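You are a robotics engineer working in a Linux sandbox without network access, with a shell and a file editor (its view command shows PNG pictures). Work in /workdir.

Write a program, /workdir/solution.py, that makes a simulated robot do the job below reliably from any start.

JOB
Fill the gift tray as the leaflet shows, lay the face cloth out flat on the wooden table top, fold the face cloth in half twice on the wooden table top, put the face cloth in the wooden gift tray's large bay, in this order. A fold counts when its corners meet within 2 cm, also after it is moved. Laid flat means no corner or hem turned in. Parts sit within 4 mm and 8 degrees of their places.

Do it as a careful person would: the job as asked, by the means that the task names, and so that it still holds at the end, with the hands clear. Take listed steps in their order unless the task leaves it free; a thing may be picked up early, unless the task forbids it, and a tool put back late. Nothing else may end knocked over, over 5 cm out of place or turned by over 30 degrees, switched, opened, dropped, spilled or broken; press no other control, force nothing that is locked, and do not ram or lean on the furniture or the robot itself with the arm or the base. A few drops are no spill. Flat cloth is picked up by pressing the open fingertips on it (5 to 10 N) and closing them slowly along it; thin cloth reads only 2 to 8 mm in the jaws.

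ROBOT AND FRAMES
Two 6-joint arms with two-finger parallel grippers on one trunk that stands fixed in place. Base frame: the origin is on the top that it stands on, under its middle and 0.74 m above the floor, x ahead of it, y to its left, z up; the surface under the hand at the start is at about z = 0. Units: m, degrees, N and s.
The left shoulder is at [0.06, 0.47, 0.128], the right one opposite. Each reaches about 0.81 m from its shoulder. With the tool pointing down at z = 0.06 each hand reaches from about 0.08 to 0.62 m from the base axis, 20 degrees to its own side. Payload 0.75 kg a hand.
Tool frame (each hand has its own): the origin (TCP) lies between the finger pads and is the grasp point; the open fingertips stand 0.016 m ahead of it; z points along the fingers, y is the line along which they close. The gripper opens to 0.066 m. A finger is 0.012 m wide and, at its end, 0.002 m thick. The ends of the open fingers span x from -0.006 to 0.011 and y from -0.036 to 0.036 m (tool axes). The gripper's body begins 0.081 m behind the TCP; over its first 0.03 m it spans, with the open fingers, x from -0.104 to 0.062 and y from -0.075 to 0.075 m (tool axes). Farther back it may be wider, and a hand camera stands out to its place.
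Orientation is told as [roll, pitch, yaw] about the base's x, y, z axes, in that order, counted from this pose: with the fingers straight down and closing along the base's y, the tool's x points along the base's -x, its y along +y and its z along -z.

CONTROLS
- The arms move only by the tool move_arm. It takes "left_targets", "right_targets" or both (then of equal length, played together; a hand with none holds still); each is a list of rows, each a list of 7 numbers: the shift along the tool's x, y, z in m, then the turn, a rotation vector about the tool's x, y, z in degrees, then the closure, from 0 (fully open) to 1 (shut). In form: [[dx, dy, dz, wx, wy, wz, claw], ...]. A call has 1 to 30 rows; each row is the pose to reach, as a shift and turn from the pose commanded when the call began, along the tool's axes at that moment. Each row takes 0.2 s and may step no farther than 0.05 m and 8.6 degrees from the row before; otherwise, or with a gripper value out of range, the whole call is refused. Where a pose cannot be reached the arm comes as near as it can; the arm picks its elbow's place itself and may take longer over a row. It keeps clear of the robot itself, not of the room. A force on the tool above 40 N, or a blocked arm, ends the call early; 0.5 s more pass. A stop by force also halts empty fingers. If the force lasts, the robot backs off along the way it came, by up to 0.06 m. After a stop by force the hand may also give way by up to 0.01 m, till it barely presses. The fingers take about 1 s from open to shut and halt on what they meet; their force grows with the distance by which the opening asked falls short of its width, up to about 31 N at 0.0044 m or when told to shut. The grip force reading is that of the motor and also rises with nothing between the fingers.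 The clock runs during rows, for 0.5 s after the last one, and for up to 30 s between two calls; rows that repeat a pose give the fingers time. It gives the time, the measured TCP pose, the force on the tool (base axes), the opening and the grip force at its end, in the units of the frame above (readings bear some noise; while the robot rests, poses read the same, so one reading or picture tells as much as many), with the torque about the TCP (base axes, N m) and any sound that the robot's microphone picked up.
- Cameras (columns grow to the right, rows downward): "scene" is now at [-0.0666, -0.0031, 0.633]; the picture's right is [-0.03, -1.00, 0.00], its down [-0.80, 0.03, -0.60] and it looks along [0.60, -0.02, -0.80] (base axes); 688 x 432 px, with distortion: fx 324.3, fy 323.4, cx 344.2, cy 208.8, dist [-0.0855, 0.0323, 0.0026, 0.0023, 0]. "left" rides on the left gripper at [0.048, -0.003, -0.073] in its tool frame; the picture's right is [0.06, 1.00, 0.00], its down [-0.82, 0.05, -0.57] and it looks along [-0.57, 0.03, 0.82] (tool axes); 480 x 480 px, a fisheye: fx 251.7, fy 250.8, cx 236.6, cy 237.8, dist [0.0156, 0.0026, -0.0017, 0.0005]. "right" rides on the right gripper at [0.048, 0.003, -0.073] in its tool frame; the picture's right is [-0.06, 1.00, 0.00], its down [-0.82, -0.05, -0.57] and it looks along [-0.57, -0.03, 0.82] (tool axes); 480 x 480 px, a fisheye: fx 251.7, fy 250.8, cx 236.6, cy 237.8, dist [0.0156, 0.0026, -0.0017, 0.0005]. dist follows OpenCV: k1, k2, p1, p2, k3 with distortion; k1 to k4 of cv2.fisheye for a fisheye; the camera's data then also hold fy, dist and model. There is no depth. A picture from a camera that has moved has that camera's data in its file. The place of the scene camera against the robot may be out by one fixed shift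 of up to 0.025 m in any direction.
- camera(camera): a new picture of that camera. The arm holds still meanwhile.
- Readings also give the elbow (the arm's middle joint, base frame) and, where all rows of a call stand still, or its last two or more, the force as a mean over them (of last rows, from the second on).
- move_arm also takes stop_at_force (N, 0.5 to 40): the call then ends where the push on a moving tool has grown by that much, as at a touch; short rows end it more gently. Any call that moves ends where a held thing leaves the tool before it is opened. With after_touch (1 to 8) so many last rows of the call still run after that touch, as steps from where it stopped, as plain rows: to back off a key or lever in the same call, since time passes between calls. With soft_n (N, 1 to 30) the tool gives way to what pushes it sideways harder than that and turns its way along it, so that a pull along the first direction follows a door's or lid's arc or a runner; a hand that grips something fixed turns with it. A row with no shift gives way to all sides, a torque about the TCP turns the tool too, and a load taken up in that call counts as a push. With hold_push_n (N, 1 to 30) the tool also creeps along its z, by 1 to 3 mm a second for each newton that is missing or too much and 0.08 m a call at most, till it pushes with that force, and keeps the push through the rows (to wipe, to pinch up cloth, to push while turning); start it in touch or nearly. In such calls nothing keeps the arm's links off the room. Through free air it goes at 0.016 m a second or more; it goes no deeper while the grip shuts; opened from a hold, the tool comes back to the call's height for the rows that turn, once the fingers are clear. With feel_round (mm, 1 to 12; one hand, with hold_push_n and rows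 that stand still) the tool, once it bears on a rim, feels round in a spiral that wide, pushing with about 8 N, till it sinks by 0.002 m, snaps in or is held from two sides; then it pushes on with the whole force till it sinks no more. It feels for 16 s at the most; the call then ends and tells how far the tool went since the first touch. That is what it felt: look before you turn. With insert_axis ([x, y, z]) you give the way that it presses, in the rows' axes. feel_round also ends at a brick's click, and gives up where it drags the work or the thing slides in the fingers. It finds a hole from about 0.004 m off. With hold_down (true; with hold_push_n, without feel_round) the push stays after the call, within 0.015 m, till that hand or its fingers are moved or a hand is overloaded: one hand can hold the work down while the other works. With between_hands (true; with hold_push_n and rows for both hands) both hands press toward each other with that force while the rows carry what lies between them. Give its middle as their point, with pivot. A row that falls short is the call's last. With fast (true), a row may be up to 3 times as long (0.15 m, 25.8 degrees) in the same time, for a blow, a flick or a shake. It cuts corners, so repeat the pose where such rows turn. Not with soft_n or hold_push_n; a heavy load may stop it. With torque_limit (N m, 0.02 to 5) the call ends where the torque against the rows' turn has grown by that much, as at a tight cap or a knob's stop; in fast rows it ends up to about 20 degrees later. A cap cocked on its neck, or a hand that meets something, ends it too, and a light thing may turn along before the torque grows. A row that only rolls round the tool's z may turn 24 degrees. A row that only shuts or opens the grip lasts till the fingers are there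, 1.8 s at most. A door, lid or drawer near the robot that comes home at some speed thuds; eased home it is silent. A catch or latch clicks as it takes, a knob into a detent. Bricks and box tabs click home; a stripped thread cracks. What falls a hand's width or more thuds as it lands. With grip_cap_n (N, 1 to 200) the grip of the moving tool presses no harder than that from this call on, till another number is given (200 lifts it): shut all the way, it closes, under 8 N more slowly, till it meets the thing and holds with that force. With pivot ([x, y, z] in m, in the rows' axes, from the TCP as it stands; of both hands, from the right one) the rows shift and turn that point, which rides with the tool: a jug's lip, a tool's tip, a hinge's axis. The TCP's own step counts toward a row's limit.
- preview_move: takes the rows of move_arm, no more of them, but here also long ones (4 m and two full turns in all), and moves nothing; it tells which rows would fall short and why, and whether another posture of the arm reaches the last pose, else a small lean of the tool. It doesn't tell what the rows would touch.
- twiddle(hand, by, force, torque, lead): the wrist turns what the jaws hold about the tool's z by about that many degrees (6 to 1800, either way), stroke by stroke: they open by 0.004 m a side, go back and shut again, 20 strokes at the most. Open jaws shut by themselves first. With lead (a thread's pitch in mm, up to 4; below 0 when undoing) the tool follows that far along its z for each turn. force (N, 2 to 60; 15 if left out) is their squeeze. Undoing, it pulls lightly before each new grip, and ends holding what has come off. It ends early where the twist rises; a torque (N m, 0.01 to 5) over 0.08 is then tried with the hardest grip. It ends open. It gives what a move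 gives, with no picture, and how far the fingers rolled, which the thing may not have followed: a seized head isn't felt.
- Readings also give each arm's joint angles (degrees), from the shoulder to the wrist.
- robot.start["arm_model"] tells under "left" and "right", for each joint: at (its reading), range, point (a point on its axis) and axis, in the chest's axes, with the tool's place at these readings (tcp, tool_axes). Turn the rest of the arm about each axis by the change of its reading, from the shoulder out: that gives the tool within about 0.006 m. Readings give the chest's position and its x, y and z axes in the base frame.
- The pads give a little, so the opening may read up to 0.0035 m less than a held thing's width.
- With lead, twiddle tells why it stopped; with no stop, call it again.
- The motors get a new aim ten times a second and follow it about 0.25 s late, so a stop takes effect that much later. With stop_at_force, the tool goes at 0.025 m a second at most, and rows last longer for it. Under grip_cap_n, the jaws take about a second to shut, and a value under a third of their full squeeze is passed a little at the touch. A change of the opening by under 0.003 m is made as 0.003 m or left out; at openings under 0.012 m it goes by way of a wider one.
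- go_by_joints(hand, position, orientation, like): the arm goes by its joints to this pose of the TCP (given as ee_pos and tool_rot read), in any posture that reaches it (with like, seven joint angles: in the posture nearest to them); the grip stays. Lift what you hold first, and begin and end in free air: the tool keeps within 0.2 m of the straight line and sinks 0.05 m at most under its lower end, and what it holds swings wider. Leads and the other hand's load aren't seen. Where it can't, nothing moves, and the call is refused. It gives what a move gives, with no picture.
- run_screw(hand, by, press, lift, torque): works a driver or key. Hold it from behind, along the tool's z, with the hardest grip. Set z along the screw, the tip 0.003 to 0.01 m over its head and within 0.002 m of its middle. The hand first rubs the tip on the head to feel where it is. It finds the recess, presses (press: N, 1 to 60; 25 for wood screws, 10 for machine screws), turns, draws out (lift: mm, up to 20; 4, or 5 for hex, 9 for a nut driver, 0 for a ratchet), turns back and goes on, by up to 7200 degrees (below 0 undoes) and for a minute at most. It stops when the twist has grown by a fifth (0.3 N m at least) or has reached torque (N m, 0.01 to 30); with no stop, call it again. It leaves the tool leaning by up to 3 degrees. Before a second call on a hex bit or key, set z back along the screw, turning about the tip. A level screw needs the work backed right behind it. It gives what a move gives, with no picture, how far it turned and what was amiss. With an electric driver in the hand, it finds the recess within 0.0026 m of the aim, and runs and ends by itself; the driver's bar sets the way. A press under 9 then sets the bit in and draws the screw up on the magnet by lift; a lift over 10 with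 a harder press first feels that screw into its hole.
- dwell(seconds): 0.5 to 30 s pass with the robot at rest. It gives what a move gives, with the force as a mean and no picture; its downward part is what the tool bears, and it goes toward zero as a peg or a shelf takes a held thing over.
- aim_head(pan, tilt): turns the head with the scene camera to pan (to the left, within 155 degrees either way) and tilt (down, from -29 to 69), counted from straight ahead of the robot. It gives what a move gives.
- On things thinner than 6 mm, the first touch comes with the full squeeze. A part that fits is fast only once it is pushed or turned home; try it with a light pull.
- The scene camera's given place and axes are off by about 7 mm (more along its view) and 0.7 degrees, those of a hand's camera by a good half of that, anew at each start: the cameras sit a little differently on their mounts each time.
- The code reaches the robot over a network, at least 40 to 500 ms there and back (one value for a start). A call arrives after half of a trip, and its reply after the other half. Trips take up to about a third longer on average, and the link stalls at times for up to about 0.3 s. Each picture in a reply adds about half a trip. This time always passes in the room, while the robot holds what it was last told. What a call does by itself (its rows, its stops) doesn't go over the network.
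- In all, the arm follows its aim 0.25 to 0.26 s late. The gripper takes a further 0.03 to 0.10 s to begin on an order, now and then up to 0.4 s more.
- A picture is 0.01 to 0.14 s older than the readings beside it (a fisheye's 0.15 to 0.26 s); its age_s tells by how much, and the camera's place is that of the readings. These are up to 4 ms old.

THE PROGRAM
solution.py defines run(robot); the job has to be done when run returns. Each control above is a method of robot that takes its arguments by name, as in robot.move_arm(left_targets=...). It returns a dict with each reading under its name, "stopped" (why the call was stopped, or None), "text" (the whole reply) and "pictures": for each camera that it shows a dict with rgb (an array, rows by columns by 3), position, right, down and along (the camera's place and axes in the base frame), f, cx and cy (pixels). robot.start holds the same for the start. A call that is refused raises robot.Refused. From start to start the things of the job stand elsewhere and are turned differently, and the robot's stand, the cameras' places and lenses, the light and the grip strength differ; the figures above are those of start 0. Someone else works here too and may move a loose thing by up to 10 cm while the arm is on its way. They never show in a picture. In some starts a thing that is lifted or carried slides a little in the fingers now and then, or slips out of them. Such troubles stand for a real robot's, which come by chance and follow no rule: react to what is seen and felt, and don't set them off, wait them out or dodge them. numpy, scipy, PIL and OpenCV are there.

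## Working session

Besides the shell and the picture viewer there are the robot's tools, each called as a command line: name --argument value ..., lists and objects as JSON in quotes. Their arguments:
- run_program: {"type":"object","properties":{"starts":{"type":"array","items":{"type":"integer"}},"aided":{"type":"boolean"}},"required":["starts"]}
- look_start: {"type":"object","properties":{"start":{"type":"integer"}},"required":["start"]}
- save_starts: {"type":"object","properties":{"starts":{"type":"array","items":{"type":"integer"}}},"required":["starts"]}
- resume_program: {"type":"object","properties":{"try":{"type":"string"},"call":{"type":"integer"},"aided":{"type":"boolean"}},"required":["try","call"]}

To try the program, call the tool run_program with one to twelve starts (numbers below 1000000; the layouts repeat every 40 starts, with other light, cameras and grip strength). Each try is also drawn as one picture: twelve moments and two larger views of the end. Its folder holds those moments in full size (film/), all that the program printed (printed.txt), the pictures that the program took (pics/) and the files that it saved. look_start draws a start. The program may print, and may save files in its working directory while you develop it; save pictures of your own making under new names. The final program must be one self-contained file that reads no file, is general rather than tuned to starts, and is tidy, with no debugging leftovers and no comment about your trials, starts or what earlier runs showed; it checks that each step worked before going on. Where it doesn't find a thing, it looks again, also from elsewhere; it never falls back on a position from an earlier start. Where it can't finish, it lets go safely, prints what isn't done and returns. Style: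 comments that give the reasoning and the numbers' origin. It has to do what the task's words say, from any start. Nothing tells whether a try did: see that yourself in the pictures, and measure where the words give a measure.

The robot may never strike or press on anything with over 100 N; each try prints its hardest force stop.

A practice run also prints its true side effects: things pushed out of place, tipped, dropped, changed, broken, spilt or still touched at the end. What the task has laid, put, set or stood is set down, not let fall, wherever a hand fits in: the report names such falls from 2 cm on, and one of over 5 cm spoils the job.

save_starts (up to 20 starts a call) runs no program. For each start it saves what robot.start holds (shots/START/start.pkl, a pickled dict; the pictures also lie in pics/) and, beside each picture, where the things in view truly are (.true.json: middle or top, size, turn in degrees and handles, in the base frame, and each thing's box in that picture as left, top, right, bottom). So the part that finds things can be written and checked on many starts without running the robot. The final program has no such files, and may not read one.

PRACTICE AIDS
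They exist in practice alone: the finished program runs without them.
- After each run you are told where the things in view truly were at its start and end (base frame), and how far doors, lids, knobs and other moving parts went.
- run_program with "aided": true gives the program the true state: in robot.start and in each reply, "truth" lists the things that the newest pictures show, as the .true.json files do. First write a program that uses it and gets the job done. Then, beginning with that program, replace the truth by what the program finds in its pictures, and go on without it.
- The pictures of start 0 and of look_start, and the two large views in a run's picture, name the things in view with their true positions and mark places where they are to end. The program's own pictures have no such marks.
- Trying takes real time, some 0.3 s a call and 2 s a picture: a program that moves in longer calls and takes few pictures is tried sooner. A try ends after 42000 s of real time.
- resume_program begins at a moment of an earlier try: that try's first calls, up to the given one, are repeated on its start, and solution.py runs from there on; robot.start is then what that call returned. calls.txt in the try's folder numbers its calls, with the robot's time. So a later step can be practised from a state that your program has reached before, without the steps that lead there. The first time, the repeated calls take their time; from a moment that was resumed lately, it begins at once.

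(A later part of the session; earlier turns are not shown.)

```bash
cd /workdir && cat src/c_things.py src/d_arm.py src/e_cal.py
```

```text
from b_fit import *
# ----------------------------------------------------------------------------
# The things of the job.  Sizes and colours (under balanced light) are those of
# the articles themselves, measured in close pictures.
# ----------------------------------------------------------------------------
PALE_WOOD, FELT_PINK = (205, 168, 112), (160, 88, 104)
BROWN, SOAP_PINK, PAPER = (128, 80, 50), (215, 135, 158), (210, 202, 195)
GREEN, SILVER, BLACK = (82, 122, 66), (175, 170, 165), (36, 33, 30)
MIRROR = (0, 0, 0)              # the tin's side shows its surroundings: no colour can be expected


def is_pink(red, blue, light):
    return (red > 0.33) & (blue > -0.08) & (blue < red - 0.1) & (light > 60)


def is_rose(red, blue, light):      # the soap, also where a sheen makes it pale
    return (red > 0.2) & (blue > -0.12) & (blue < red - 0.05) & (light > 80)


def is_band(red, blue, light):      # the soap's paper band with its red print
    return is_rose(red, blue, light) | (red < 0.2) & (blue > -0.27) & (blue < red + 0.06) & (light > 80)


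def is_brown(red, blue, light):     # redder than the table, or as pale with sheen but less yellow
    return (red > np.clip(0.02 - 0.85 * blue, 0.22, 0.37)) & (blue < -0.2) & (light > 40) & (light < 170)


def is_wood(red, blue, light):
    return (red > 0.1) & (red < 0.4) & (blue < -0.22) & (light > 75)


def is_green(red, blue, light):
    return (red < -0.1) & (blue < -0.12) & (light > 50)


def is_olive(red, blue, light):     # the green label, also when only the table's glow lights it
    return (red < 0.07) & (blue < -0.22) & (light > 35)


def is_grey(red, blue, light):
    return (red > -0.07) & (red < 0.13) & (blue > -0.2) & (blue < red + 0.08) & (light > 85)


def is_purple(red, blue, light):
    return (blue > 0.18) & (red > 0.03) & (blue > red + 0.04) & (light > 35)


# Tray frame: origin on the table under its middle, x along it toward the insert,
# y from the round pocket toward the oblong one.
FLOOR, INSERT_TOP, WALL_TOP = 0.006, 0.016, 0.036
OBLONG_POCKET, ROUND_POCKET, LARGE_BAY = (0.100, 0.0363), (0.100, -0.056), (-0.047, 0.0)
BAY_SIZE = 0.194, 0.198
TRAY = Model([
    Solid(centred(0.300, 0.210), 0, WALL_TOP, PALE_WOOD,
          holes=[Solid(centred(0.288, 0.198), FLOOR, WALL_TOP, PALE_WOOD)]),
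    Solid(rectangle(0.050, 0.056, -0.099, 0.099), FLOOR, 0.020, PALE_WOOD),
    Solid(rectangle(0.056, 0.144, -0.099, 0.099), FLOOR, INSERT_TOP, FELT_PINK,
          holes=[Solid(centred(0.058, 0.088, *OBLONG_POCKET), FLOOR, INSERT_TOP, FELT_PINK),
                 Solid(circle(0.024, *ROUND_POCKET), FLOOR, INSERT_TOP, FELT_PINK)]),
], spacing=0.004, own=is_pink, pivot=(0.100, 0, INSERT_TOP), radius=0.125)

# Part frames: origin under the middle, z out of the printed (or open) top, x across the width.
SLATS = 0.025                   # height of the dish's slats, on which the soap lies
DISH = Model([Solid(centred(0.0555, 0.085), 0.0047, 0.032, BROWN,
                    holes=[Solid(centred(0.046, 0.074), SLATS, 0.032, BROWN)])],
             own=is_brown, pivot=(0, 0, 0.028), radius=0.062)
SOAP = Model([Solid(centred(0.0426, 0.0705), 0, 0.0256, SOAP_PINK),
              Solid(centred(0.043, 0.0287), 0, 0.0258, PAPER)], own=is_rose, pivot=(0, 0, 0.022), radius=0.054)
TIN = Model([Solid(circle(0.0225), 0, 0.0336, MIRROR), Solid(circle(0.0235), 0.0336, 0.0338, SILVER),
             Solid(circle(0.0201), 0.0338, 0.034, GREEN)], own=is_green, pivot=(0, 0, 0.034), radius=0.036)
SKINS = {DISH: Skin(DISH.solids[0], [is_brown]),
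         SOAP: Skin(SOAP.solids[0], [is_rose, is_band], lambda x, y, z: np.abs(y) < 0.0143),
         TIN: Skin(TIN.solids[0], [is_grey, is_olive], lambda x, y, z: (z > 0.0165) & (np.hypot(x, y) < 0.02), True)}


def finger_model(width, z0, z1):
    """Both fingers between two depths in the tool frame.  They are wedges that meet at the tips."""
    def section(z, side):
        back = (0.016 - z) / 0.041
        ys = side * (width / 2 + vec(0.004 * back, 0.0017 + 0.0173 * back))
        return rectangle(-0.0019 - 0.0146 * back, 0.008 + 0.0083 * back, ys.min(), ys.max())

    return Model([Solid(section(z0, side), z0, z1, BLACK, top=section(z1, side)) for side in (1, -1)], 0.002)


def search(view, model, areas, yaws, rest, z=0.0, tilt=0.3, rise=0.001, where=lambda xy: True):
    """Tries the model on each patch of its colour.  Gives the best pose and its share of edges met."""
    best = (None, 0.0, 0)
    patches = blobs(view, view.mask(model.own), z + model.pivot[2], *areas)
    for middle in list(filter(where, [vec(*cv2.minAreaRect(outline)[0]) for outline in patches]))[:6]:
        poses = [flat_pose(middle, z + model.pivot[2], yaw) @ pose(-model.pivot) for yaw in yaws]
        size = model.radius * view.focal[0] / np.linalg.norm(at(middle, z) - view.T[:3, 3])
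        for T in match(view, model, poses, rest, 0.6 * size)[:2]:
            result = fit_pose(view, model, T, rest, (0.01, 0.01, rise), tilt, 8,
                              [r for r in (16, 10, 6) if r < size / 4] + [4, 3, 2])
            if result[1] * min(result[2], 40) > best[1] * min(best[2], 40):
                best = result
    return best[:2]
from c_things import *
# ----------------------------------------------------------------------------
# The arms.  All planning is done in true poses; an Arm turns them into commands,
# allowing for its joints' zero errors, their sag and their friction.
# ----------------------------------------------------------------------------
UPPER_ARM, FOREARM, HAND = vec(0.06, 0, 0.30), 0.30, 0.20       # links, from robot.start["arm_model"]
# The joints' ranges, narrowed so that neither the elbow (straight at 11) nor the wrist (at 0) gets stretched,
# and the forearm doesn't fold onto the shoulder (at about 160).
JOINT_LOW, JOINT_HIGH = vec(-170, -100, 24, -170, 15, -170), vec(170, 68, 155, 170, 122, 170)
WRIST_TO_TOOL = vec([0, 0, 1], [0, 1, 0], [-1, 0, 0])
FRICTION = vec(0.15, 0.5, 0.35, 0.25, 0.25, 0.2)    # degrees that each joint trails its aim, rather less than more
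FULL_OPENING = 0.066
FINGERTIP = vec(0.003, 0, 0.016)                    # middle of the fingers' ends, tool frame
TOUCH, SLIP = 'touch', 'slip'       # the stops of a move that are to be expected


class Trouble(Exception):
    """A step can't go on as planned."""


def claw_for(opening):
    return float(np.clip(1 - opening / FULL_OPENING, 0, 1))


def tips_at(xy, z, R):
    """The tool's pose that puts the middle of the fingertips there."""
    return pose(at(xy, z), R) @ pose(-FINGERTIP)


def tips_of(T):
    return apply(T, FINGERTIP)


def forward(shoulder, q):
    R = turn([0, 0, q[0]]) @ turn([0, q[1], 0])
    p = shoulder + R @ UPPER_ARM
    R = R @ turn([0, q[2] - 90, 0])
    p = p + FOREARM * R[:, 0]
    R = R @ Rotation.from_euler('XYX', q[3:], degrees=True).as_matrix()
    return pose(p + HAND * R[:, 0], R @ WRIST_TO_TOOL)


def inverse(shoulder, T):
    """Joint angles (elbow up) for a tool pose; beyond reach the arm comes out stretched."""
    w = T[:3, 3] - HAND * T[:3, 2] - shoulder
    upper, d = np.linalg.norm(UPPER_ARM), np.linalg.norm(w)
    rise = np.degrees(np.arcsin(w[2] / d))
    a, b = (np.degrees(np.arccos(np.clip((u * u + d * d - v * v) / (2 * u * d), -1, 1)))
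            for u, v in ((upper, FOREARM), (FOREARM, upper)))
    q0, q1 = heading(w), heading(UPPER_ARM[::2]) - rise - a
    q2 = 90 - q1 + b - rise
    M = (turn([0, 0, q0]) @ turn([0, q1 + q2 - 90, 0])).T @ T[:3, :3] @ WRIST_TO_TOOL.T
    wrist = np.arctan2(M[1, 0], -M[2, 0]), np.arccos(np.clip(M[0, 0], -1, 1)), np.arctan2(M[0, 1], M[0, 2])
    return np.r_[q0, q1, q2, np.degrees(wrist)]


class Arm:
    def __init__(self, side, start):
        self.side = side
        self.shoulder = vec(0.06, 0.47 if side == 'left' else -0.47, 0.128)
        self.zero_errors, self.shift = np.zeros(6), np.zeros(3)     # found by calibrate()
        self.sag = np.zeros(6)                                      # learnt from every free move
        self.update(start)
        self.command, self.claw = self.read, claw_for(self.width)
        self.aim, self.unsure = self.pose, False        # a stop leaves the command known only roughly
        self.told_mount = np.linalg.inv(self.read) @ View(start['pictures'][side]).told
        self.mount = self.told_mount

    def update(self, reply):
        self.read = pose(reply[self.side + '_ee_pos'], tool_axes(reply[self.side + '_tool_rot']))
        self.width, self.angles = reply[self.side + '_grip_width'], reply[self.side + '_joint angles']

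    def true(self, read):
        return pose(self.shift) @ forward(self.shoulder, inverse(self.shoulder, read) + self.zero_errors)

    @property
    def pose(self):
        return self.true(self.read)

    def joints(self, T):
        """What the joints read when the tool is truly at T."""
        return inverse(self.shoulder, pose(-self.shift) @ T) - self.zero_errors

    def reaches(self, T):
        q = self.joints(T)
        return bool(np.all((q > JOINT_LOW) & (q < JOINT_HIGH)))

    def eased(self, T):
        """T, or if that is just too far, T leant outward about the fingertips, which brings the wrist nearer."""
        tips = tips_of(T)
        axis = at(toward(heading(tips - self.shoulder) - 90), 0)
        leant = (tips_at(tips, tips[2], turn(lean * axis) @ T[:3, :3]) for lean in (4, 8, 12))
        return T if self.reaches(T) else next(filter(self.reaches, leant), T)

    def way(self, T0, T):
        """The shift and turn from T0 to T; the long way round if the wrist's stop bars the short one."""
        d = offset(T, T0)
        if abs((self.joints(T) - self.joints(T0))[5] - d[3:] @ T0[:3, 2]) > 180:
            d[3:] -= 360 * unit(d[3:])
        return d

    def commands(self, poses):
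        """Commands that lead each joint by its friction, in the direction that it has to go."""
        q = inverse(self.shoulder, self.read)
        lead = np.clip(inverse(self.shoulder, self.command) - q - self.sag, -FRICTION, FRICTION)
        out = []
        for T in poses:
            if not self.reaches(T) and self.reaches(self.aim):      # it may start out at full stretch
                raise Trouble('the %s hand cannot reach %s' % (self.side, T[:3, 3].round(2)))
            q, before = self.joints(T), q
            lead = np.clip(lead + 4 * (q - before), -FRICTION, FRICTION)
            out.append(forward(self.shoulder, q + self.sag + lead))
        return out

    def learn_sag(self):
        """What a joint at rest in free air trails by beyond its friction is sag."""
        trail = inverse(self.shoulder, self.command) - inverse(self.shoulder, self.read)
        self.sag = np.clip(np.clip(self.sag, trail - FRICTION, trail + FRICTION), -3, 3)

    def fingers(self, tool):
        """The fingers as part of a scene: first their tips, then the rest."""
        return [(finger_model(self.width, *span), tool) for span in ((-0.025, 0.016), (-0.06, -0.025))]


class Body:
    """The robot: both arms, their moves and the cameras."""

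    def __init__(self, robot):
        self.robot = robot
        self.left, self.right = self.arms = Arm('left', robot.start), Arm('right', robot.start)
        self.scene_pose = None
        self.at_rest = True

    def call(self, control, **arguments):
        """Runs a control and takes in its readings.  Gives TOUCH or SLIP if it was stopped by one."""
        reply = getattr(self.robot, control)(**arguments)
        self.at_rest = control == 'dwell'
        why = reply.get('stopped') or 'out of reach' * ('out of reach' in reply['text'])
        for arm in self.arms:
            arm.update(reply)
        if not why or 'as was asked' in why:
            return TOUCH if why else None
        log('  STOP', why[:120])  #dbg
        for arm in self.arms:       # any other stop ends the commands where the tools are
            arm.command, arm.aim = arm.read, arm.pose
        if 'left the' not in why:
            raise Trouble('an arm is held up')
        return SLIP

    def move(self, goals, step=0.04, rows=1, touching=False, **options):
        """Runs the arms through their waypoints together.  Gives why the move was stopped, or None.

        goals: {arm: [(pose or None, opening or None), ...]}, None keeping what is.
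        """
        paths = {arm: [(arm.aim, arm.claw)] for arm in goals}
        for waypoints in zip(*goals.values()):
            legs = []
            for (arm, path), (T, opening) in zip(paths.items(), waypoints):
                T0, claw0 = path[-1]
                legs.append((path, T0, claw0, np.zeros(6) if T is None else arm.way(T0, arm.eased(T)),
                             0 if opening is None else claw_for(opening) - claw0))
            # Rows may be 0.05 m and 8.6 degrees; the margin is for the friction lead.
            n = int(np.ceil(max([rows] + [max(np.linalg.norm(d[:3]) / step, np.linalg.norm(d[3:]) / 6.5) - 1e-6
                                          for _, _, _, d, _ in legs])))
            for path, T0, claw0, d, closing in legs:
                path += [(nudged(T0, d * k / n), claw0 + closing * k / n) for k in range(1, n + 1)]
        plans = {arm: list(zip(arm.commands([T for T, _ in path[1:]]), path[1:])) for arm, path in paths.items()}
        for first in range(0, len(next(iter(plans.values()))), 30):
            stopped = self.play({arm: plan[first:first + 30] for arm, plan in plans.items()}, options)
            if stopped:
                return stopped
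        if not touching:
            for arm in goals:
                if not (arm.unsure and self.rejoin(arm, arm.aim)):
                    arm.learn_sag()
        return None

    def play(self, plans, options):
        """One call of move_arm.  Rows count from the commanded pose, so that is kept track of."""
        targets = {}
        for arm, plan in plans.items():
            steps = [(np.linalg.inv(arm.command) @ command, claw) for command, (_, claw) in plan]
            targets[arm.side + '_targets'] = [
                np.r_[D[:3, 3], rotvec_of(D[:3, :3]), np.clip(claw, 0, 1)].tolist() for D, claw in steps]
            arm.claw = steps[-1][1]
        stopped = self.call('move_arm', **targets, **options)
        for arm, plan in plans.items():
            arm.unsure |= bool(stopped)
            if not stopped:
                arm.command, (arm.aim, _) = plan[-1]
            elif stopped == TOUCH:      # that leaves the command on its way, as far as the tool has got
                command, aim = min([(arm.command, arm.aim)] + [(command, aim) for command, (aim, _) in plan],
                                   key=lambda pair: np.linalg.norm(offset(pair[1], arm.pose)[:3]))
                arm.command, arm.aim = command, aim
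            log('   %s %s aim %s err %s w %.4f %s' % (arm.side[0], len(plan), mm(arm.aim[:3, 3]), mmdeg(offset(arm.pose, plan[-1][1][0])), arm.width, (stopped or '')[:150]))  #dbg
        return stopped

    def go(self, arm, *poses, opening=None, **options):
        return self.move({arm: [(T, opening) for T in poses]}, **options)

    def settle(self, arms, within=0.001, tries=8):
        """Repeats the aims till friction has let the tools get there."""
        for _ in range(tries):
            gaps = {arm: offset(arm.pose, arm.aim) for arm in arms}
            off = [arm for arm, d in gaps.items() if np.linalg.norm(d[:3]) > within or np.linalg.norm(d[3:]) > 0.8]
            if any(np.linalg.norm(gaps[arm][:3]) > 0.02 for arm in off):
                raise Trouble('an arm is held up')      # pushing on would only press harder
            if not off or self.move({arm: [(None, None)] for arm in off}):
                return

    def grip(self, arms, opening, rows=1, **options):
        """Moves the fingers alone, so that a tool in touch keeps its push."""
        targets = {}
        for arm in arms:
            claws = np.linspace(arm.claw, arm.claw if opening is None else claw_for(opening), rows + 1)[1:]
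            arm.claw = claws[-1]
            targets[arm.side + '_targets'] = [[0] * 6 + [float(claw)] for claw in claws]
        return self.call('move_arm', **targets, **options)

    def rejoin(self, arm, T):
        """A short free move by joints.  Unlike rows it names its end outright, so it settles the
        commanded pose, which stops and pressing leave uncertain by a centimetre.  False if refused."""
        T = arm.eased(T)
        [command] = arm.commands([T])
        angles = Rotation.from_matrix(command[:3, :3] @ FINGERS_DOWN).as_euler('xyz', degrees=True)
        try:
            stopped = self.call('go_by_joints', hand=arm.side, position=command[:3, 3].tolist(),
                                orientation=angles.tolist(), like=arm.angles)
        except self.robot.Refused:      # as when the hands are close together
            return False
        if not stopped:
            arm.command, arm.aim, arm.unsure = command, T, False
        log('   %s rejoin aim %s err %s w %.4f %s' % (arm.side[0], mm(T[:3, 3]), mmdeg(offset(arm.pose, T)), arm.width, (stopped or '')[:150]))  #dbg
        return True

    def lift(self, arms, height):
        """Takes the hands up out of a touch, which has shifted their commands by an unknown height."""
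        arms = [arm for arm in arms if not self.rejoin(arm, pose(UP * height) @ arm.pose)]
        if arms and not self.move({arm: [(pose(UP * (height + 0.01)) @ arm.pose, None)] for arm in arms}, touching=True):
            for arm in arms:
                shift = pose(UP * (arm.pose - arm.aim)[2, 3])
                arm.command, arm.aim = shift @ arm.command, shift @ arm.aim

    def set_free(self):
        """After any trouble: sets down whatever the hands still hold, right below, and takes them clear."""
        self.call('dwell', seconds=0.5)     # jaws that have just lost their load are still closing
        shut = [arm for arm in self.arms if arm.claw > 0.99]
        holding = [arm for arm in shut if arm.width > 0.002]
        for _ in range(3 if holding else 0):    # the joints' friction can pass for a touch, but not thrice
            if not self.move({arm: [(pose(UP * min(0, 0.016 - tips_of(arm.pose)[2])) @ arm.pose, None)]
                              for arm in holding}, 0.005, touching=True, stop_at_force=6):
                break
        if shut:
            self.grip(shut, min(max(arm.width for arm in shut) + 0.03, FULL_OPENING))
        self.lift([arm for arm in self.arms if tips_of(arm.pose)[2] < 0.07], 0.06)
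        self.lift([arm for arm in self.arms if np.linalg.norm(offset(arm.pose, arm.aim)[:3]) > 0.01], 0.01)

    def persist(self, step, tries):
        """Repeats a step till it tells that the work is done.  After trouble it lets go safely and goes on."""
        troubled = False
        for _ in range(tries):
            try:
                if troubled:
                    self.set_free()
                troubled = False
                if step():
                    return True
            except (Trouble, self.robot.Refused) as trouble:
                print('Trying again, since', trouble)
                log('TROUBLE', trouble)  #dbg
                troubled = True
        return False

    def look(self, arm=None):
        """A balanced picture, from a hand or else the head, with its camera's true pose."""
        if not self.at_rest and arm:        # a hand's picture is up to 0.26 s old
            self.call('dwell', seconds=0.5)
        name = arm.side if arm else 'scene'
        view = View(self.robot.camera(camera=name)['pictures'][name])
        if arm:
            view.read = view.told @ np.linalg.inv(arm.told_mount)
            view.tool = arm.true(view.read)
            view.T, view.fingers = view.tool @ arm.mount, arm.fingers(view.tool)
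        elif self.scene_pose is not None:
            view.T = self.scene_pose
        return balance(view)
from d_arm import *
# ----------------------------------------------------------------------------
# Calibration.  Fingers and cameras lie millimetres and degrees from where they
# are read, but the pockets leave little more than 1 mm a side.  The tray, whose
# shape is known, serves as the target for all three cameras.
# ----------------------------------------------------------------------------
HEAD = dict(pan=8, tilt=55)     # shows the tray and the whole free table at once
REST = {'left': pose((0.31, 0.60, 0.24), down(0)), 'right': pose((0.33, -0.52, 0.26), down(0))}


def park(body, *arms):
    """Takes the hands up and aside, out of the head camera's way."""
    goals = {}
    for arm in [arm for arm in arms if arm.aim is not REST[arm.side]]:
        up = arm.aim.copy()
        up[2, 3] = max(up[2, 3], 0.14)
        goals[arm] = [(up if arm.reaches(up) else None, None), (REST[arm.side], None)]
    if goals:
        body.move(goals)
    for arm in goals:
        body.rejoin(arm, REST[arm.side])


def find_tray(view, rest=()):
    """The tray's pose by the view's camera pose; that may be well off, so the tray may come out tilted."""
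    T, share = search(view, TRAY, (0.004, 0.03), range(0, 360, 10), list(rest), tilt=4, rise=0.015)
    return T if share > 0.4 else None


def levelled(T):
    return flat_pose(T[:2, 3], 0, yaw_of(T))


def find_mount(arm, view):
    """Where the camera sits on its hand, from where it sees the fingertips."""
    def mount(x):
        return pose(x) @ arm.told_mount

    x, [(share, _)] = fit([view], lambda x: [(view.tool @ mount(x), view.fingers)], [0.005] * 3, (30, 20, 12, 6, 3, 2))
    log('mount', arm.side, mm(x), '%.2f' % share); keep(view, view.fingers, 'mount')  #dbg
    if share > 0.6:
        arm.mount = mount(x)
    view.T = view.tool @ arm.mount
    return share > 0.6


def solve_errors(body, tray, head, shots):
    """Fits the tray's pose, the head camera's and the arms' errors to the head's view and the hands' shots.

    Gives the tray's pose, or None if the pictures don't agree, as when it was moved between them.
    """
    mounts = {arm: arm.mount for arm in body.arms}
    views = [head] + [view for _, view in shots]
    # Tray: shift, turn.  Head: shift, turn.  Each arm: joint zeros, a shift, the camera's turn
    # about the fingertips and its remaining shift.
    spread = np.r_[0.03, 0.03, 2, [0.015] * 3, [0.7] * 3,
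                   np.tile([1, 0.5, 0.5, 2.5, 2, 2] + [0.003] * 3 + [0.4] * 3 + [0.0004] * 3, 2)]

    def arrange(x):
        placed = (TRAY, nudged(tray, np.r_[x[:2], 0, 0, 0, x[2]]))
        for arm, e in zip(body.arms, x[9:].reshape(2, -1)):
            arm.zero_errors, arm.shift = e[:6], e[6:9]
            arm.mount = nudged(pose(FINGERTIP), np.r_[e[12:], e[9:12]]) @ pose(-FINGERTIP) @ mounts[arm]
        tools = [arm.true(view.read) for arm, view in shots]
        return [(nudged(head.told, x[3:9]), [placed])] + [
            (tool @ arm.mount, [placed] + [(model, tool) for model, _ in view.fingers])
            for tool, (arm, view) in zip(tools, shots)]

    # First bring the pink insert to where each picture shows it (to 3 pixels), then fit the edges.
    seen = [view.project(apply(match(view, TRAY, [tray], [], 45)[0], TRAY.pivot)) for view in views]

    def coarse(z):
        gaps = [view.project(apply(scene[0][1], TRAY.pivot), camera) - pixel
                for view, (camera, scene), pixel in zip(views, arrange(z * spread), seen)]
        return np.r_[np.ravel(gaps) / 3, z]

    start = least_squares(coarse, np.zeros(len(spread)), loss='soft_l1', max_nfev=15).x * spread
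    x, met = fit(views, arrange, spread, (10, 6, 4, 2, 2), start)
    for i, (view, (_, scene)) in enumerate(zip(views, arrange(x))): keep(view, scene, 'cal%d' % i)  #dbg
    agreed = min(share for share, _ in met) > 0.45
    body.scene_pose, [(_, tray)] = arrange(x * agreed)[0]
    for arm in body.arms:
        arm.aim = arm.pose
        log('cal', arm.side, arm.zero_errors.round(1), mm(arm.shift), mmdeg(offset(arm.mount, arm.told_mount)))  #dbg
    log('met', ' '.join('%.2f/%d' % m for m in met), 'tray', mm(tray[:2, 3]), '%.1f' % yaw_of(tray), 'head', mmdeg(x[3:9]))  #dbg
    return tray if agreed else None


def calibrate(body):
    """Finds the true poses of hands and cameras.  Gives the tray's pose."""
    left, right = body.arms
    park(body, left, right)
    for pan in (HEAD['pan'], HEAD['pan'], 35, -25):
        body.robot.aim_head(pan=pan, tilt=HEAD['tilt'])
        body.scene_pose = None
        tray = find_tray(body.look())
        if tray is None:
            continue
        tray = levelled(tray)
        x, y = apply(tray, TRAY.pivot / 2)[:2]
        # Views from several sides tell the joints' errors apart; the last ones are from where the cloth is folded.
        stations = {left: [((x - 0.02, y, 0.20), down(0)), ((x, y + 0.06, 0.17), down(-70)),
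                           ((x - 0.03, y - 0.03, 0.15), down(0, 15)), ((x, y - 0.12, 0.17), down(60)),
                           ((0.26, 0.10, 0.16), down(70))],
                    right: [((0.36, -0.08, 0.24), down(95, 15, 95)), ((0.27, 0.04, 0.19), down(85, 10, 85)),
                            ((0.18, -0.04, 0.25), down(70, 10, 70))]}
        shots, mounted = [], set()
        for arm in body.arms:
            for T in [pose(p, R) for p, R in stations[arm] if arm.reaches(pose(p, R))]:
                body.go(arm, T, opening=FULL_OPENING)
                shots.append((arm, body.look(arm)))
                if arm not in mounted and find_mount(*shots[-1]):
                    mounted.add(arm)
            park(body, arm)
        body.robot.aim_head(**HEAD)
        tray = solve_errors(body, tray, body.look(), shots) if len(mounted) == 2 else None
        if tray is not None:
            return tray
    raise Trouble('the gift tray was not found')
```

```bash
cd /workdir && cat src/f_parts.py
```

```text
from e_cal import *
# ----------------------------------------------------------------------------
# Filling the tray, in the leaflet's order: the dish into the oblong pocket, the
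# soap onto the dish, the tin into the round pocket, all with their tops up.
# ----------------------------------------------------------------------------
LEAN = 15           # the hand leans back from the leaflet, which stands right behind the parts
GRIP_DEPTH = 0.012  # fingertips below a part's top: they stay clear of the rim that it goes into
GRIP_FORCE = 14     # some twenty times a part's weight, and gentle on the soap
CARRY_HEIGHT = 0.055    # of a part's foot: just over the tray's walls and the other parts
UPRIGHT = 20        # a part that leans no more, as on the board's edge, is picked as it stands
TURN_HEIGHT = 0.125     # of the TCP: it clears a part that has fallen onto others, or carries one any way up
PAST_MIDDLE = 0.007     # a fallen part is held by its middle; fingertips that stop short would squeeze the tin out
OFF_MIDDLE = 0.018      # so far along a part it may be gripped, where a neighbour leaves no room at its middle
FREE_SPOTS = vec([0.26, 0.03], [0.26, -0.02], [0.34, 0.08])     # on the bare table, where a part can be turned
WIDE_SEARCH = 14, 10, 6, 4, 2, 2    # pixels within which edges are sought, round by round, after a rough guess
HAND_BODY = Model([Solid(rectangle(-0.104, 0.062, -0.075, 0.075), -0.111, -0.081, BLACK)], 0.01)    # tool frame


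class Part:
    def __init__(self, name, model, size, areas, spot, seat, rim):
        self.name, self.model, self.skin, self.size = name, model, SKINS[model], vec(*size)
        self.width, _, self.height = size
        self.areas = areas                          # of its colour patch, m2
        self.spot, self.seat, self.rim = spot, seat, rim    # its place in the tray; heights of floor and rim there
        self.round = model is TIN
        self.pose = self.last_touched = None        # None while not known
        self.upright = True                         # it can be trusted to be so till it has been in the jaws


class Filler:
    def __init__(self, body, tray):
        self.body, self.arm, self.tray = body, body.left, tray
        self.dish, self.soap, self.tin = self.parts = [
            Part('soap dish', DISH, (0.0555, 0.085, 0.032), (0.001, 0.014), OBLONG_POCKET, FLOOR, INSERT_TOP),
            Part('soap', SOAP, (0.043, 0.071, 0.026), (0.0004, 0.008), OBLONG_POCKET, FLOOR + SLATS, FLOOR + 0.032),
            Part('tin', TIN, (0.046, 0.046, 0.034), (0.0003, 0.003), ROUND_POCKET, FLOOR, INSERT_TOP)]
        self.farthest = tray[0, 3] + 0.1    # x of the farthest thing seen: the leaflet stands right behind that
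        self.wall = np.inf                  # y of the table's left edge
        self.grips_tried = []               # on fallen parts

    # ---- seeing ----

    def others(self, part=None):
        return [(TRAY, self.tray)] + [(p.model, p.pose) for p in self.parts if p is not part and p.pose is not None]

    def move_tray(self, T):
        for part in [p for p in self.parts if self.in_place(p)]:
            part.pose = T @ np.linalg.inv(self.tray) @ part.pose
        self.tray = T

    def track_tray(self, view, carried=()):
        """Brings the tray's pose up to date, as this very camera sees it."""
        extra = list(carried) + view.fingers
        rest = self.others()[1:] + extra
        T, share, count = fit_pose(view, TRAY, self.tray, rest, 0.003, 0.4, 1, (6, 4, 2, 2))
        log('   tray %.2f %d' % (share, count), mmdeg(offset(T, self.tray)))  #dbg
        if share < 0.4 or count < 40:
            self.seek_tray(view, extra) or self.seek_tray(self.body.look())
            return False
        self.move_tray(T)
        return True

    def seek_tray(self, view, extra=()):
        """Finds the tray where it was or, if someone has moved it, anywhere in the picture."""
        def on_table(T, rest):
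            return fit_pose(view, TRAY, levelled(T), rest, (0.005, 0.005, 0.0005), 0.1, 1, (6, 4, 2, 2))

        T, share, _ = on_table(self.tray, self.others()[1:] + list(extra))
        log('   seek tray %.2f' % share, mmdeg(offset(T, self.tray)))  #dbg
        if share < 0.4:
            T = find_tray(view, extra)
            if T is None:
                return False
            T = on_table(T, list(extra))[0]
            log('NOTE tray moved', mmdeg(offset(T, self.tray)))  #dbg
        self.move_tray(T)
        return True

    def place_of(self, part, near):
        """The part's pose in its place, turned as little as may be from the pose `near`."""
        base = self.tray @ pose(at(part.spot, part.seat))
        if part is self.soap and self.in_place(self.dish):      # half way to the dish, lest both plays add up
            seen = np.linalg.inv(self.tray) @ self.dish.pose
            base = self.tray @ flat_pose((seen[:2, 3] + part.spot) / 2, part.seat, yaw_of(seen))
        spin = yaw_of(np.linalg.inv(base) @ near)
        return base @ pose(np.zeros(3), turn(UP * (spin if part.round else 180 * round(spin / 180))))

    def in_place(self, part):
        """Seated, with a margin to the 4 mm and 8 degrees that are allowed."""
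        if part.pose is None:
            return False
        d = offset(part.pose, self.place_of(part, part.pose))
        return np.linalg.norm(d[:2]) < 0.0032 and abs(d[2]) < 0.0025 and np.linalg.norm(d[3:]) < 5

    def find(self, view, part):
        T, share = search(view, part.model, part.areas, [0] if part.round else range(0, 180, 15),
                          self.others(part) + view.fingers, z=0.006, tilt=6, rise=0.008, where=self.is_near)
        log('find', part.name, '%.2f' % share, None if T is None else mm(T[:3, 3]))  #dbg
        if share < 0.45 or not -0.015 < T[2, 3] < 0.065:
            return None
        self.farthest = max(self.farthest, T[0, 3])
        return T

    def is_near(self, xy):
        """Whether that is on the table before the arm; what seems to lie beyond is a picture on the leaflet."""
        return xy[0] > 0.13 and xy[1] < self.wall and np.linalg.norm(xy - self.arm.shoulder[:2]) < 0.58

    def survey(self):
        """Looks with the head for the tray and for the upright parts that are not yet in it.  Gives that view."""
        park(self.body, self.arm)
        view = self.body.look()
        self.seek_tray(view)
        for table in blobs(view, view.mask(is_wood), 0, 0.3, 9)[:1]:
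            self.wall = table[np.abs(table[:, 0] - self.tray[0, 3]) < 0.15, 1].max()
        log('wall %.3f' % self.wall)  #dbg
        for part in [p for p in self.parts if not self.in_place(p)]:
            part.pose = None
            part.pose = self.find(view, part)
        return view

    def look_round(self, xy):
        """The hand's views of a spot from three sides."""
        views = []
        for yaw in heading(xy - self.arm.shoulder[:2]) + vec(-110, 0, 110):
            # The hand's body stands out by up to 0.13 m: that keeps it off the trunk and the wall.
            station = np.clip(xy - 0.06 * toward(yaw), (0.19, -1), (self.farthest, self.wall - 0.14))
            if self.arm.reaches(pose(at(station, TURN_HEIGHT), down(yaw))):
                self.travel(pose(at(station, TURN_HEIGHT), down(yaw)), TURN_HEIGHT, opening=FULL_OPENING)
                views.append(self.body.look(self.arm))
        return views

    def locate(self, part):
        """Finds a lost part in any attitude.  The hand looks round each patch of its colours that a picture
        has shown, beginning near where it was touched last; without one, round that spot and the tray."""
        head = self.survey()
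        spots = [] if part.pose is None else [part.pose[:2, 3]]
        last = self.tray[:2, 3] if part.last_touched is None else part.last_touched
        if spots and part.upright and np.linalg.norm(spots[0] - last) > 0.025:
            return      # someone has merely moved it
        part.pose, views, tried = None, [head], []
        for anywhere in [last] + [self.tray[:2, 3] + (0.1, y) for y in (0, -0.18, 0.18)]:
            spots += [xy for view in views for xy in part.skin.patches(view, self.others() + view.fingers)]
            spots = [xy for xy in spots if self.is_near(xy) and all(np.linalg.norm(xy - old) > 0.025 for old in tried)]
            log('locate', part.name, mm(last), [mm(xy) for xy in spots])  #dbg
            tried.append(min(spots, key=lambda xy: np.linalg.norm(xy - last), default=anywhere))
            views = [head] + self.look_round(tried[-1])
            scenes = [self.others() + view.fingers for view in views]
            T, agreement = part.skin.locate(views, scenes, tried[-1])
            note_located(self, part, views, T, agreement)  #dbg
            # It must rest on something, if only on the 8 mm board.
            if agreement > 0.35 and len(views) > 2 and self.room(apply(T, part.model.points), part) < 0.016:
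                part.pose = self.refined(part, T, views[1:]) if tilt_of(T) < 2 * UPRIGHT else T
                part.upright = tilt_of(part.pose) < UPRIGHT
                return
        raise Trouble('the %s was not found' % part.name)

    def refined(self, part, T, views):
        """A nearly upright part's pose by its edges, if they fit near the rough pose T."""
        level = flat_pose(T[:2, 3], T[2, 3], yaw_of(T))
        fitted, share, _ = max((fit_pose(view, part.model, start, self.others() + view.fingers, 0.006, 10, 6, WIDE_SEARCH)
                                for view in views for start in (T, level)), key=lambda fit: fit[1] * (fit[2] > 40))
        log('REFINED', part.name, '%.2f' % share, mmdeg(offset(fitted, T)), 'tilt %.0f' % tilt_of(fitted))  #dbg
        if share > 0.65:
            return fitted
        # The dish shows its slats from below too.  If it fits badly and has defied picking, it lies on its top.
        return T @ pose(UP * part.height, turn([180, 0, 0])) if part is self.dish and part.upright else T

    def follow(self, view, part, guess, reach):
        """Fits the part near where it should be.  None if it isn't there."""
        rest = self.others(part) + view.fingers
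        spin = 0.01 if part.round else 4
        best = fit_pose(view, part.model, guess, rest, 0.004, 4, spin)
        if best[1] < 0.6:
            spins = [0] if part.round else [0, -12, 12]
            start = match(view, part.model, [guess @ pose(np.zeros(3), turn(UP * a)) for a in spins], rest, reach)[0]
            best = max(best, fit_pose(view, part.model, start, rest, 0.008, 8, 2 * spin, WIDE_SEARCH),
                       key=lambda result: result[1])
        log('   see', part.name, '%.2f %d' % best[1:], mmdeg(offset(best[0], guess)), 'tilt %.1f' % tilt_of(best[0])); keep(view, [(part.model, best[0])] + rest, part.name, (0, 1))  #dbg
        return best[0] if best[1] > 0.45 and best[2] > 20 else None

    # ---- picking ----

    def room(self, points, part):
        """Least gap between the points and the table or any known thing but the part."""
        gaps = [s.gaps(apply(np.linalg.inv(T), points)) for model, T in self.others(part) for s in model.solids]
        return np.min(gaps + [points[:, 2]])

    def clearance(self, tool, opening, part):
        """The hand's room, also toward the wall and the leaflet."""
        points = apply(tool, np.vstack([finger_model(opening, -0.025, 0.016).points, HAND_BODY.points]))
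        x, y, _ = points.max(0)
        return min(self.room(points, part), self.wall - y, max(self.farthest, tool[0, 3]) + 0.09 - x)

    def choose_grip(self, part, opening):
        """The tool's pose in the part's frame: across its width, where the fingers have room."""
        outward = heading(part.pose[:3, 3] - self.arm.shoulder)
        grips = []
        spins, shifts = (range(0, 360, 15), [0]) if part.round else ((90, 270), (0, OFF_MIDDLE, -OFF_MIDDLE))
        for spin, shift, lean in itertools.product(spins, shifts, (LEAN, 25, 5)):
            grip = tips_at((0, shift), part.height - GRIP_DEPTH, down(spin, lean, spin))
            tool = part.pose @ grip
            if all(self.arm.reaches(pose(UP * z) @ tool) for z in (0, 0.08)):
                awkward = (abs(wrap(heading(-tool[:2, 0]) - outward / 2)) + 4 * abs(lean - LEAN) + 100 * (shift != 0)
                           + 0.2 * np.linalg.norm(offset(tool, self.arm.aim)[3:]))
                grips.append((min(self.clearance(tool, opening, part), 0.006) - 0.00004 * awkward, grip))
        if not grips:
            raise Trouble('the %s is out of reach' % part.name)
        return max(grips, key=lambda g: g[0])[1]

    def travel(self, T, height, **options):
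        """Up to `height` (of the TCP), across, and down to T."""
        here = self.arm.aim
        return self.body.go(self.arm, pose(UP * max(0, height - here[2, 3])) @ here,
                            pose(UP * max(0, height - T[2, 3])) @ T, T, **options)

    def pick(self, part):
        """Takes the part.  Gives its pose in the tool frame, or None if it wasn't there to be taken."""
        body, arm = self.body, self.arm
        opening = min(part.width + 0.012, FULL_OPENING)
        # Look from 6 cm above, then with the fingertips just over its top, till it lies between them.
        rise = 0.065
        for _ in range(6):
            if rise > 0.05:
                grip = self.choose_grip(part, opening)
                self.travel(pose(UP * rise) @ part.pose @ grip, 0.10, opening=opening)
            else:
                body.go(arm, pose(rise * part.pose[:3, 2]) @ part.pose @ grip)
                body.settle([arm])
            view = body.look(arm)
            before, part.pose = part.pose, self.follow(view, part, part.pose, 30)
            if part.pose is None:
                part.pose, rise = self.find(view, part), 0.065
                if part.pose is None:
                    return None
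                continue
            d = offset(part.pose @ grip, before @ grip)
            if rise < 0.05 and np.linalg.norm(d[:3]) < 0.003 and np.linalg.norm(d[3:]) < 5:
                break
            if np.linalg.norm(d[:3]) < 0.02:
                grip, rise = self.choose_grip(part, opening) if rise > 0.05 else grip, GRIP_DEPTH + 0.012
        else:
            return None
        return self.grasp(part, part.pose @ grip, part.width)

    def grasp(self, part, tool, width):
        """Comes down round the part and shuts the jaws.  Gives its pose in the tool frame, or None."""
        body, arm = self.body, self.arm
        for force in (8, 10):       # the joints' friction can pass for a touch, but hardly twice
            stopped = body.go(arm, tool, step=0.005, stop_at_force=force)
            if not stopped or np.linalg.norm(offset(arm.pose, tool)[:3]) < 0.004:
                body.grip([arm], 0, grip_cap_n=GRIP_FORCE)
                break
        if not self.holds(width):
            self.let_go(width)
            return None
        held, part.pose, part.upright = np.linalg.inv(arm.pose) @ part.pose, None, False
        held[1, 3] -= apply(held, part.skin.middle)[1]      # the jaws have centred it
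        return held

    def holds(self, width):
        return -0.007 < self.arm.width - width < 0.003      # the pads give, and they may miss the dish's feet

    def let_go(self, width):
        self.body.grip([self.arm], max(width + 0.011, self.arm.width))
        self.body.go(self.arm, pose(UP * 0.05) @ self.arm.pose, step=0.012)

    # ---- placing ----

    def see_held(self, part, held):
        """The held part and the tray in one picture, so that the camera's own errors drop out."""
        if not self.holds(part.width):
            return None
        view = self.body.look(self.arm)
        T = self.follow(view, part, view.tool @ held, 40)
        if T is not None:
            held = np.linalg.inv(view.tool) @ T
        self.tray_seen = self.track_tray(view, [(part.model, view.tool @ held)])
        return held

    def lower(self, seat):
        """Down to the touch.  The joints' friction scatters the hand by more than the clearance,
        so a part that the rim holds up is stirred about under a light push till it slips in."""
        body, arm = self.body, self.arm
        body.go(arm, seat, step=0.0025, stop_at_force=5, touching=True)
        for angle in (0, 90):
            if arm.pose[2, 3] > seat[2, 3] + 0.0045:
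                aside = 0.0035 * at(toward(yaw_of(self.tray) + 90 + angle), 0)
                body.go(arm, *[pose(k * aside + 0.001 * UP) @ seat for k in (1, -1, 0)], step=0.002, touching=True)

    def put(self, part, held):
        """Sets the held part into its place and lets go.  Gives its pose then, or None if it got lost."""
        body, arm = self.body, self.arm
        # It is turned so that the hand ends up facing ahead, as near as the part's symmetry allows.
        ahead = pose(np.zeros(3), down(0, LEAN)) @ held
        # Going down, the leaning hand strays ahead, onto a pocket's far rim; the soap settles back once let go.
        bias = vec(0.0005 if part is self.soap else -0.001, 0, 0)

        def tool_at(z):
            return pose(bias + UP * (z - part.seat)) @ self.place_of(part, ahead) @ np.linalg.inv(held)

        z = over = CARRY_HEIGHT + 0.01 * (part is not self.dish)
        hover = part.rim + 0.003
        self.travel(tool_at(over), tool_at(over)[2, 3], step=0.025)
        for _ in range(16):
            held = self.see_held(part, held)
            if held is None:
                return None
            d = offset(arm.pose @ held, self.place_of(part, arm.pose @ held))
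            log('put', part.name, mmdeg(d), mm(bias))  #dbg
            if z < hover:
                highest = apply(arm.pose @ held, part.model.solids[0].low)[:, 2].max() - self.tray[2, 3]
                if np.linalg.norm(d[:2]) < 0.005 and highest < part.rim - 0.002:
                    break
                # Caught on the rim, it tips toward the side where there is room.
                tipped = at((arm.pose @ held)[:2, 2] - self.tray[:2, 2], 0)
                bias = np.clip(bias + np.clip(tipped / 0.04, -1, 1) * 0.001, -0.003, 0.003)
            if z == hover and self.tray_seen and np.linalg.norm((d[:3] - bias)[:2]) < 0.0015 and np.linalg.norm(d[3:]) < 2:
                z = part.seat - 0.002       # aimed a little low, to make sure of the touch
                self.lower(tool_at(z))
            else:
                z = hover if self.tray_seen else over
                body.go(arm, tool_at(z), step=0.012)
                body.settle([arm], 0.001, 5)
        else:
            body.go(arm, pose(-UP * 0.06) @ arm.aim, step=0.004, stop_at_force=5, touching=True)
        part.pose = arm.pose @ held
        self.let_go(part.width)
        view = body.look(arm)
        self.track_tray(view)
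        return self.follow(view, part, part.pose, 30)

    # ---- setting a fallen part upright ----

    def ways_to_turn(self, part):
        """Grips on the part, each with its best way down.  Gives a cost, counted in turns that are left to
        do, the tool's pose, the width in the jaws, and the tool's lean and the part's height at the end."""
        for spin in range(0, 360, 15) if part.round else (0, 180):
            x, y, z, middle = (part.pose @ pose(UP * part.height / 2, turn(UP * spin)))[:3].T
            # Which way may be up, how tall the part stands then, and how many turns that is from upright.
            stands = list(zip((z, y, -y, -z, x, -x), part.size[[2, 1, 1, 2, 0, 0]], (0, 1, 1, 2, 2, 2)))
            jaws = [(way, width) for way, width in ((x, part.width), (z, part.height), (-z, part.height)) if abs(way[2]) < 0.72]
            shifts = [0 * y] + [OFF_MIDDLE * y, -OFF_MIDDLE * y] * (not part.round)
            shifts += [0.013 * UP] * int(not part.round or abs(z[2]) > 0.9)     # a shallow grip, above the tray's wall
            for (closing, width), shift, lean in itertools.product(jaws, shifts, (0, -20, 20, -40, 50)):
                fingers = turn(-lean * closing) @ unit(closing * closing[2] - UP)
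                R = np.column_stack([np.cross(closing, fingers), closing, fingers])
                ends = [(left, heading(-up @ R[:, ::-2]), tall) for up, tall, left in stands if abs(up @ closing) < 0.5]
                # Beyond these leans the hand's body would meet the table.
                left, end_lean, tall = min(end for end in ends if -42 < end[1] < 52)
                yield (left + 1.5 * shift.any() + abs(closing[2]) + 0.003 * (abs(lean) + abs(end_lean)),
                       pose(middle + shift + PAST_MIDDLE * fingers, R) @ pose(-FINGERTIP), width, end_lean, tall)

    def plan_turn(self, part):
        """The tool's pose and the jaws' width for the grip, and its pose for setting the part down on
        a free spot, that bring it nearest to upright."""
        def cost(tool, width):      # a millimetre too little room weighs as much as another turn
            if not all(self.arm.reaches(pose(UP * z) @ tool) for z in (0, TURN_HEIGHT - tool[2, 3])):
                return np.inf
            room = min(self.clearance(tool, min(width + play, FULL_OPENING), part) for play in (0.016, 0.004))
            return 1000 * max(0.003 - room, 0) + 40 * max(0.012 - room, 0) + 0.001 * abs(self.arm.joints(tool)[5])

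        def free_radius(xy):        # a leaning hand needs 0.17 m
            return min(0.17, *[np.linalg.norm(apply(T, model.points)[:, :2] - xy, axis=1).min() for model, T in self.others(part)])

        def failures(tool):         # if a part still lies where a like grip was tried, that grip has failed
            return sum(np.linalg.norm(offset(tool, old) / np.repeat((0.01, 25), 3)) < 1 for old in self.grips_tried)

        _, tool, width, lean, tall = min(self.ways_to_turn(part), key=lambda way: way[0] + cost(*way[1:3]) + failures(way[1]))
        if np.isinf(cost(tool, width)):
            raise Trouble('the %s is out of reach' % part.name)
        self.grips_tried.append(tool)
        # Leaning along the arm would straighten the wrist, so the part's width is laid along the arm.
        xy = max(FREE_SPOTS, key=free_radius)
        yaws = heading(xy - self.arm.shoulder[:2]) + vec(90, -90, 90 * (width == part.width))
        middle = apply(np.linalg.inv(tool) @ part.pose, UP * part.height / 2)
        ends = [pose(at(xy, tall / 2), down(yaw, lean, yaw)) @ pose(-middle) for yaw in yaws]
        log('plan turn', part.name, 'cost %.2f+%.2f' % (_, cost(tool, width)), 'tilt %.0f' % tilt_of(part.pose), 'tool tilt %.0f' % (180 - tilt_of(tool)), 'w', width, 'end lean %.0f' % lean, xy)  #dbg
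        return tool, width, min(ends, key=lambda end: cost(end, width))

    def turn_up(self, part):
        """Takes a part that leans or has fallen over, turns it by up to a right angle and sets it down."""
        body, arm = self.body, self.arm

        def go_over(T, rise, **options):      # on the way between two leans the fingers point down
            high = [pose(at(P[:2, 3], TURN_HEIGHT), P[:3, :3]) for P in (arm.aim, T)]
            plumb = [pose(P[:3, 3], down(heading(P[:2, 1]) - 90)) for P in high]
            if body.go(arm, high[0], *plumb, high[1], pose(UP * rise) @ T, step=0.025, **options):
                raise Trouble('the %s could not be turned' % part.name)
            body.settle([arm], 0.0015, 4)

        tool, width, end = self.plan_turn(part)
        top = apply(part.pose, part.model.points)[:, 2].max()
        go_over(tool, top + 0.02 - tips_of(tool)[2], opening=width + 0.016)
        if self.grasp(part, tool, width) is not None:
            note_part(self, part, 'grasped')  #dbg
            go_over(end, 0.012)
            for force in (6, 7):
                if tips_of(arm.pose)[2] > tips_of(end)[2] + 0.003:
                    body.go(arm, pose(-UP * 0.002) @ end, step=0.003, stop_at_force=force, touching=True)
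            note_part(self, part, 'down')  #dbg
            self.let_go(width + 0.005)
        part.pose = None
        go_over(pose(at(tips_of(arm.pose), TURN_HEIGHT), down(heading(arm.aim[:2, 1]) - 90)), 0)

    # ---- the whole ----

    def inspect(self):
        """A look from the hand into the tray, to see whether its parts are still in place."""
        x, y = self.tray[:2, 3]
        self.travel(pose((x - 0.02, y, 0.19), down(0)), 0.19)
        view = self.body.look(self.arm)
        if not any(self.track_tray(view) for _ in range(2)):
            raise Trouble('the gift tray was not found')
        for part in (self.tin, self.soap, self.dish):
            if self.in_place(part) and not (part is self.dish and self.in_place(self.soap)):    # the soap hides the dish
                seen = self.follow(view, part, part.pose, 10)
                log('INSPECT', part.name, None if seen is None else mmdeg(offset(seen, self.place_of(part, seen))))  #dbg
                # From up here it is seen to some 2 mm and 3 degrees only.
                if seen is None or np.linalg.norm(offset(seen, part.pose) / np.repeat((0.004, 7), 3)) > 1:
                    part.pose = seen

    def handle(self, part):
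        """Brings a part whose pose is known one step on: upright, or else into its place."""
        placed = None
        try:
            if tilt_of(part.pose) > UPRIGHT:
                self.turn_up(part)
            else:
                held = self.pick(part)
                placed = None if held is None else self.put(part, held)
                log('RESULT', part.name, None if placed is None else mmdeg(offset(placed, self.place_of(part, placed))))  #dbg
        finally:
            part.pose, part.last_touched = placed, tips_of(self.arm.pose)[:2]

    def advance(self):
        """Takes the next step that the first missing part needs.  True once none is missing."""
        for part in [p for p in self.parts if not self.in_place(p)][:1]:
            if part.pose is None:
                self.locate(part)
            if not self.in_place(part):     # it may have fallen right into its place
                self.handle(part)
            if all(map(self.in_place, self.parts)):
                self.inspect()
        return all(map(self.in_place, self.parts))

    def fill(self):
        if not self.body.persist(self.advance, 16):     # without any trouble it takes three steps
            raise Trouble('not in its place: the ' + ', the '.join(p.name for p in self.parts if not self.in_place(p)))
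```

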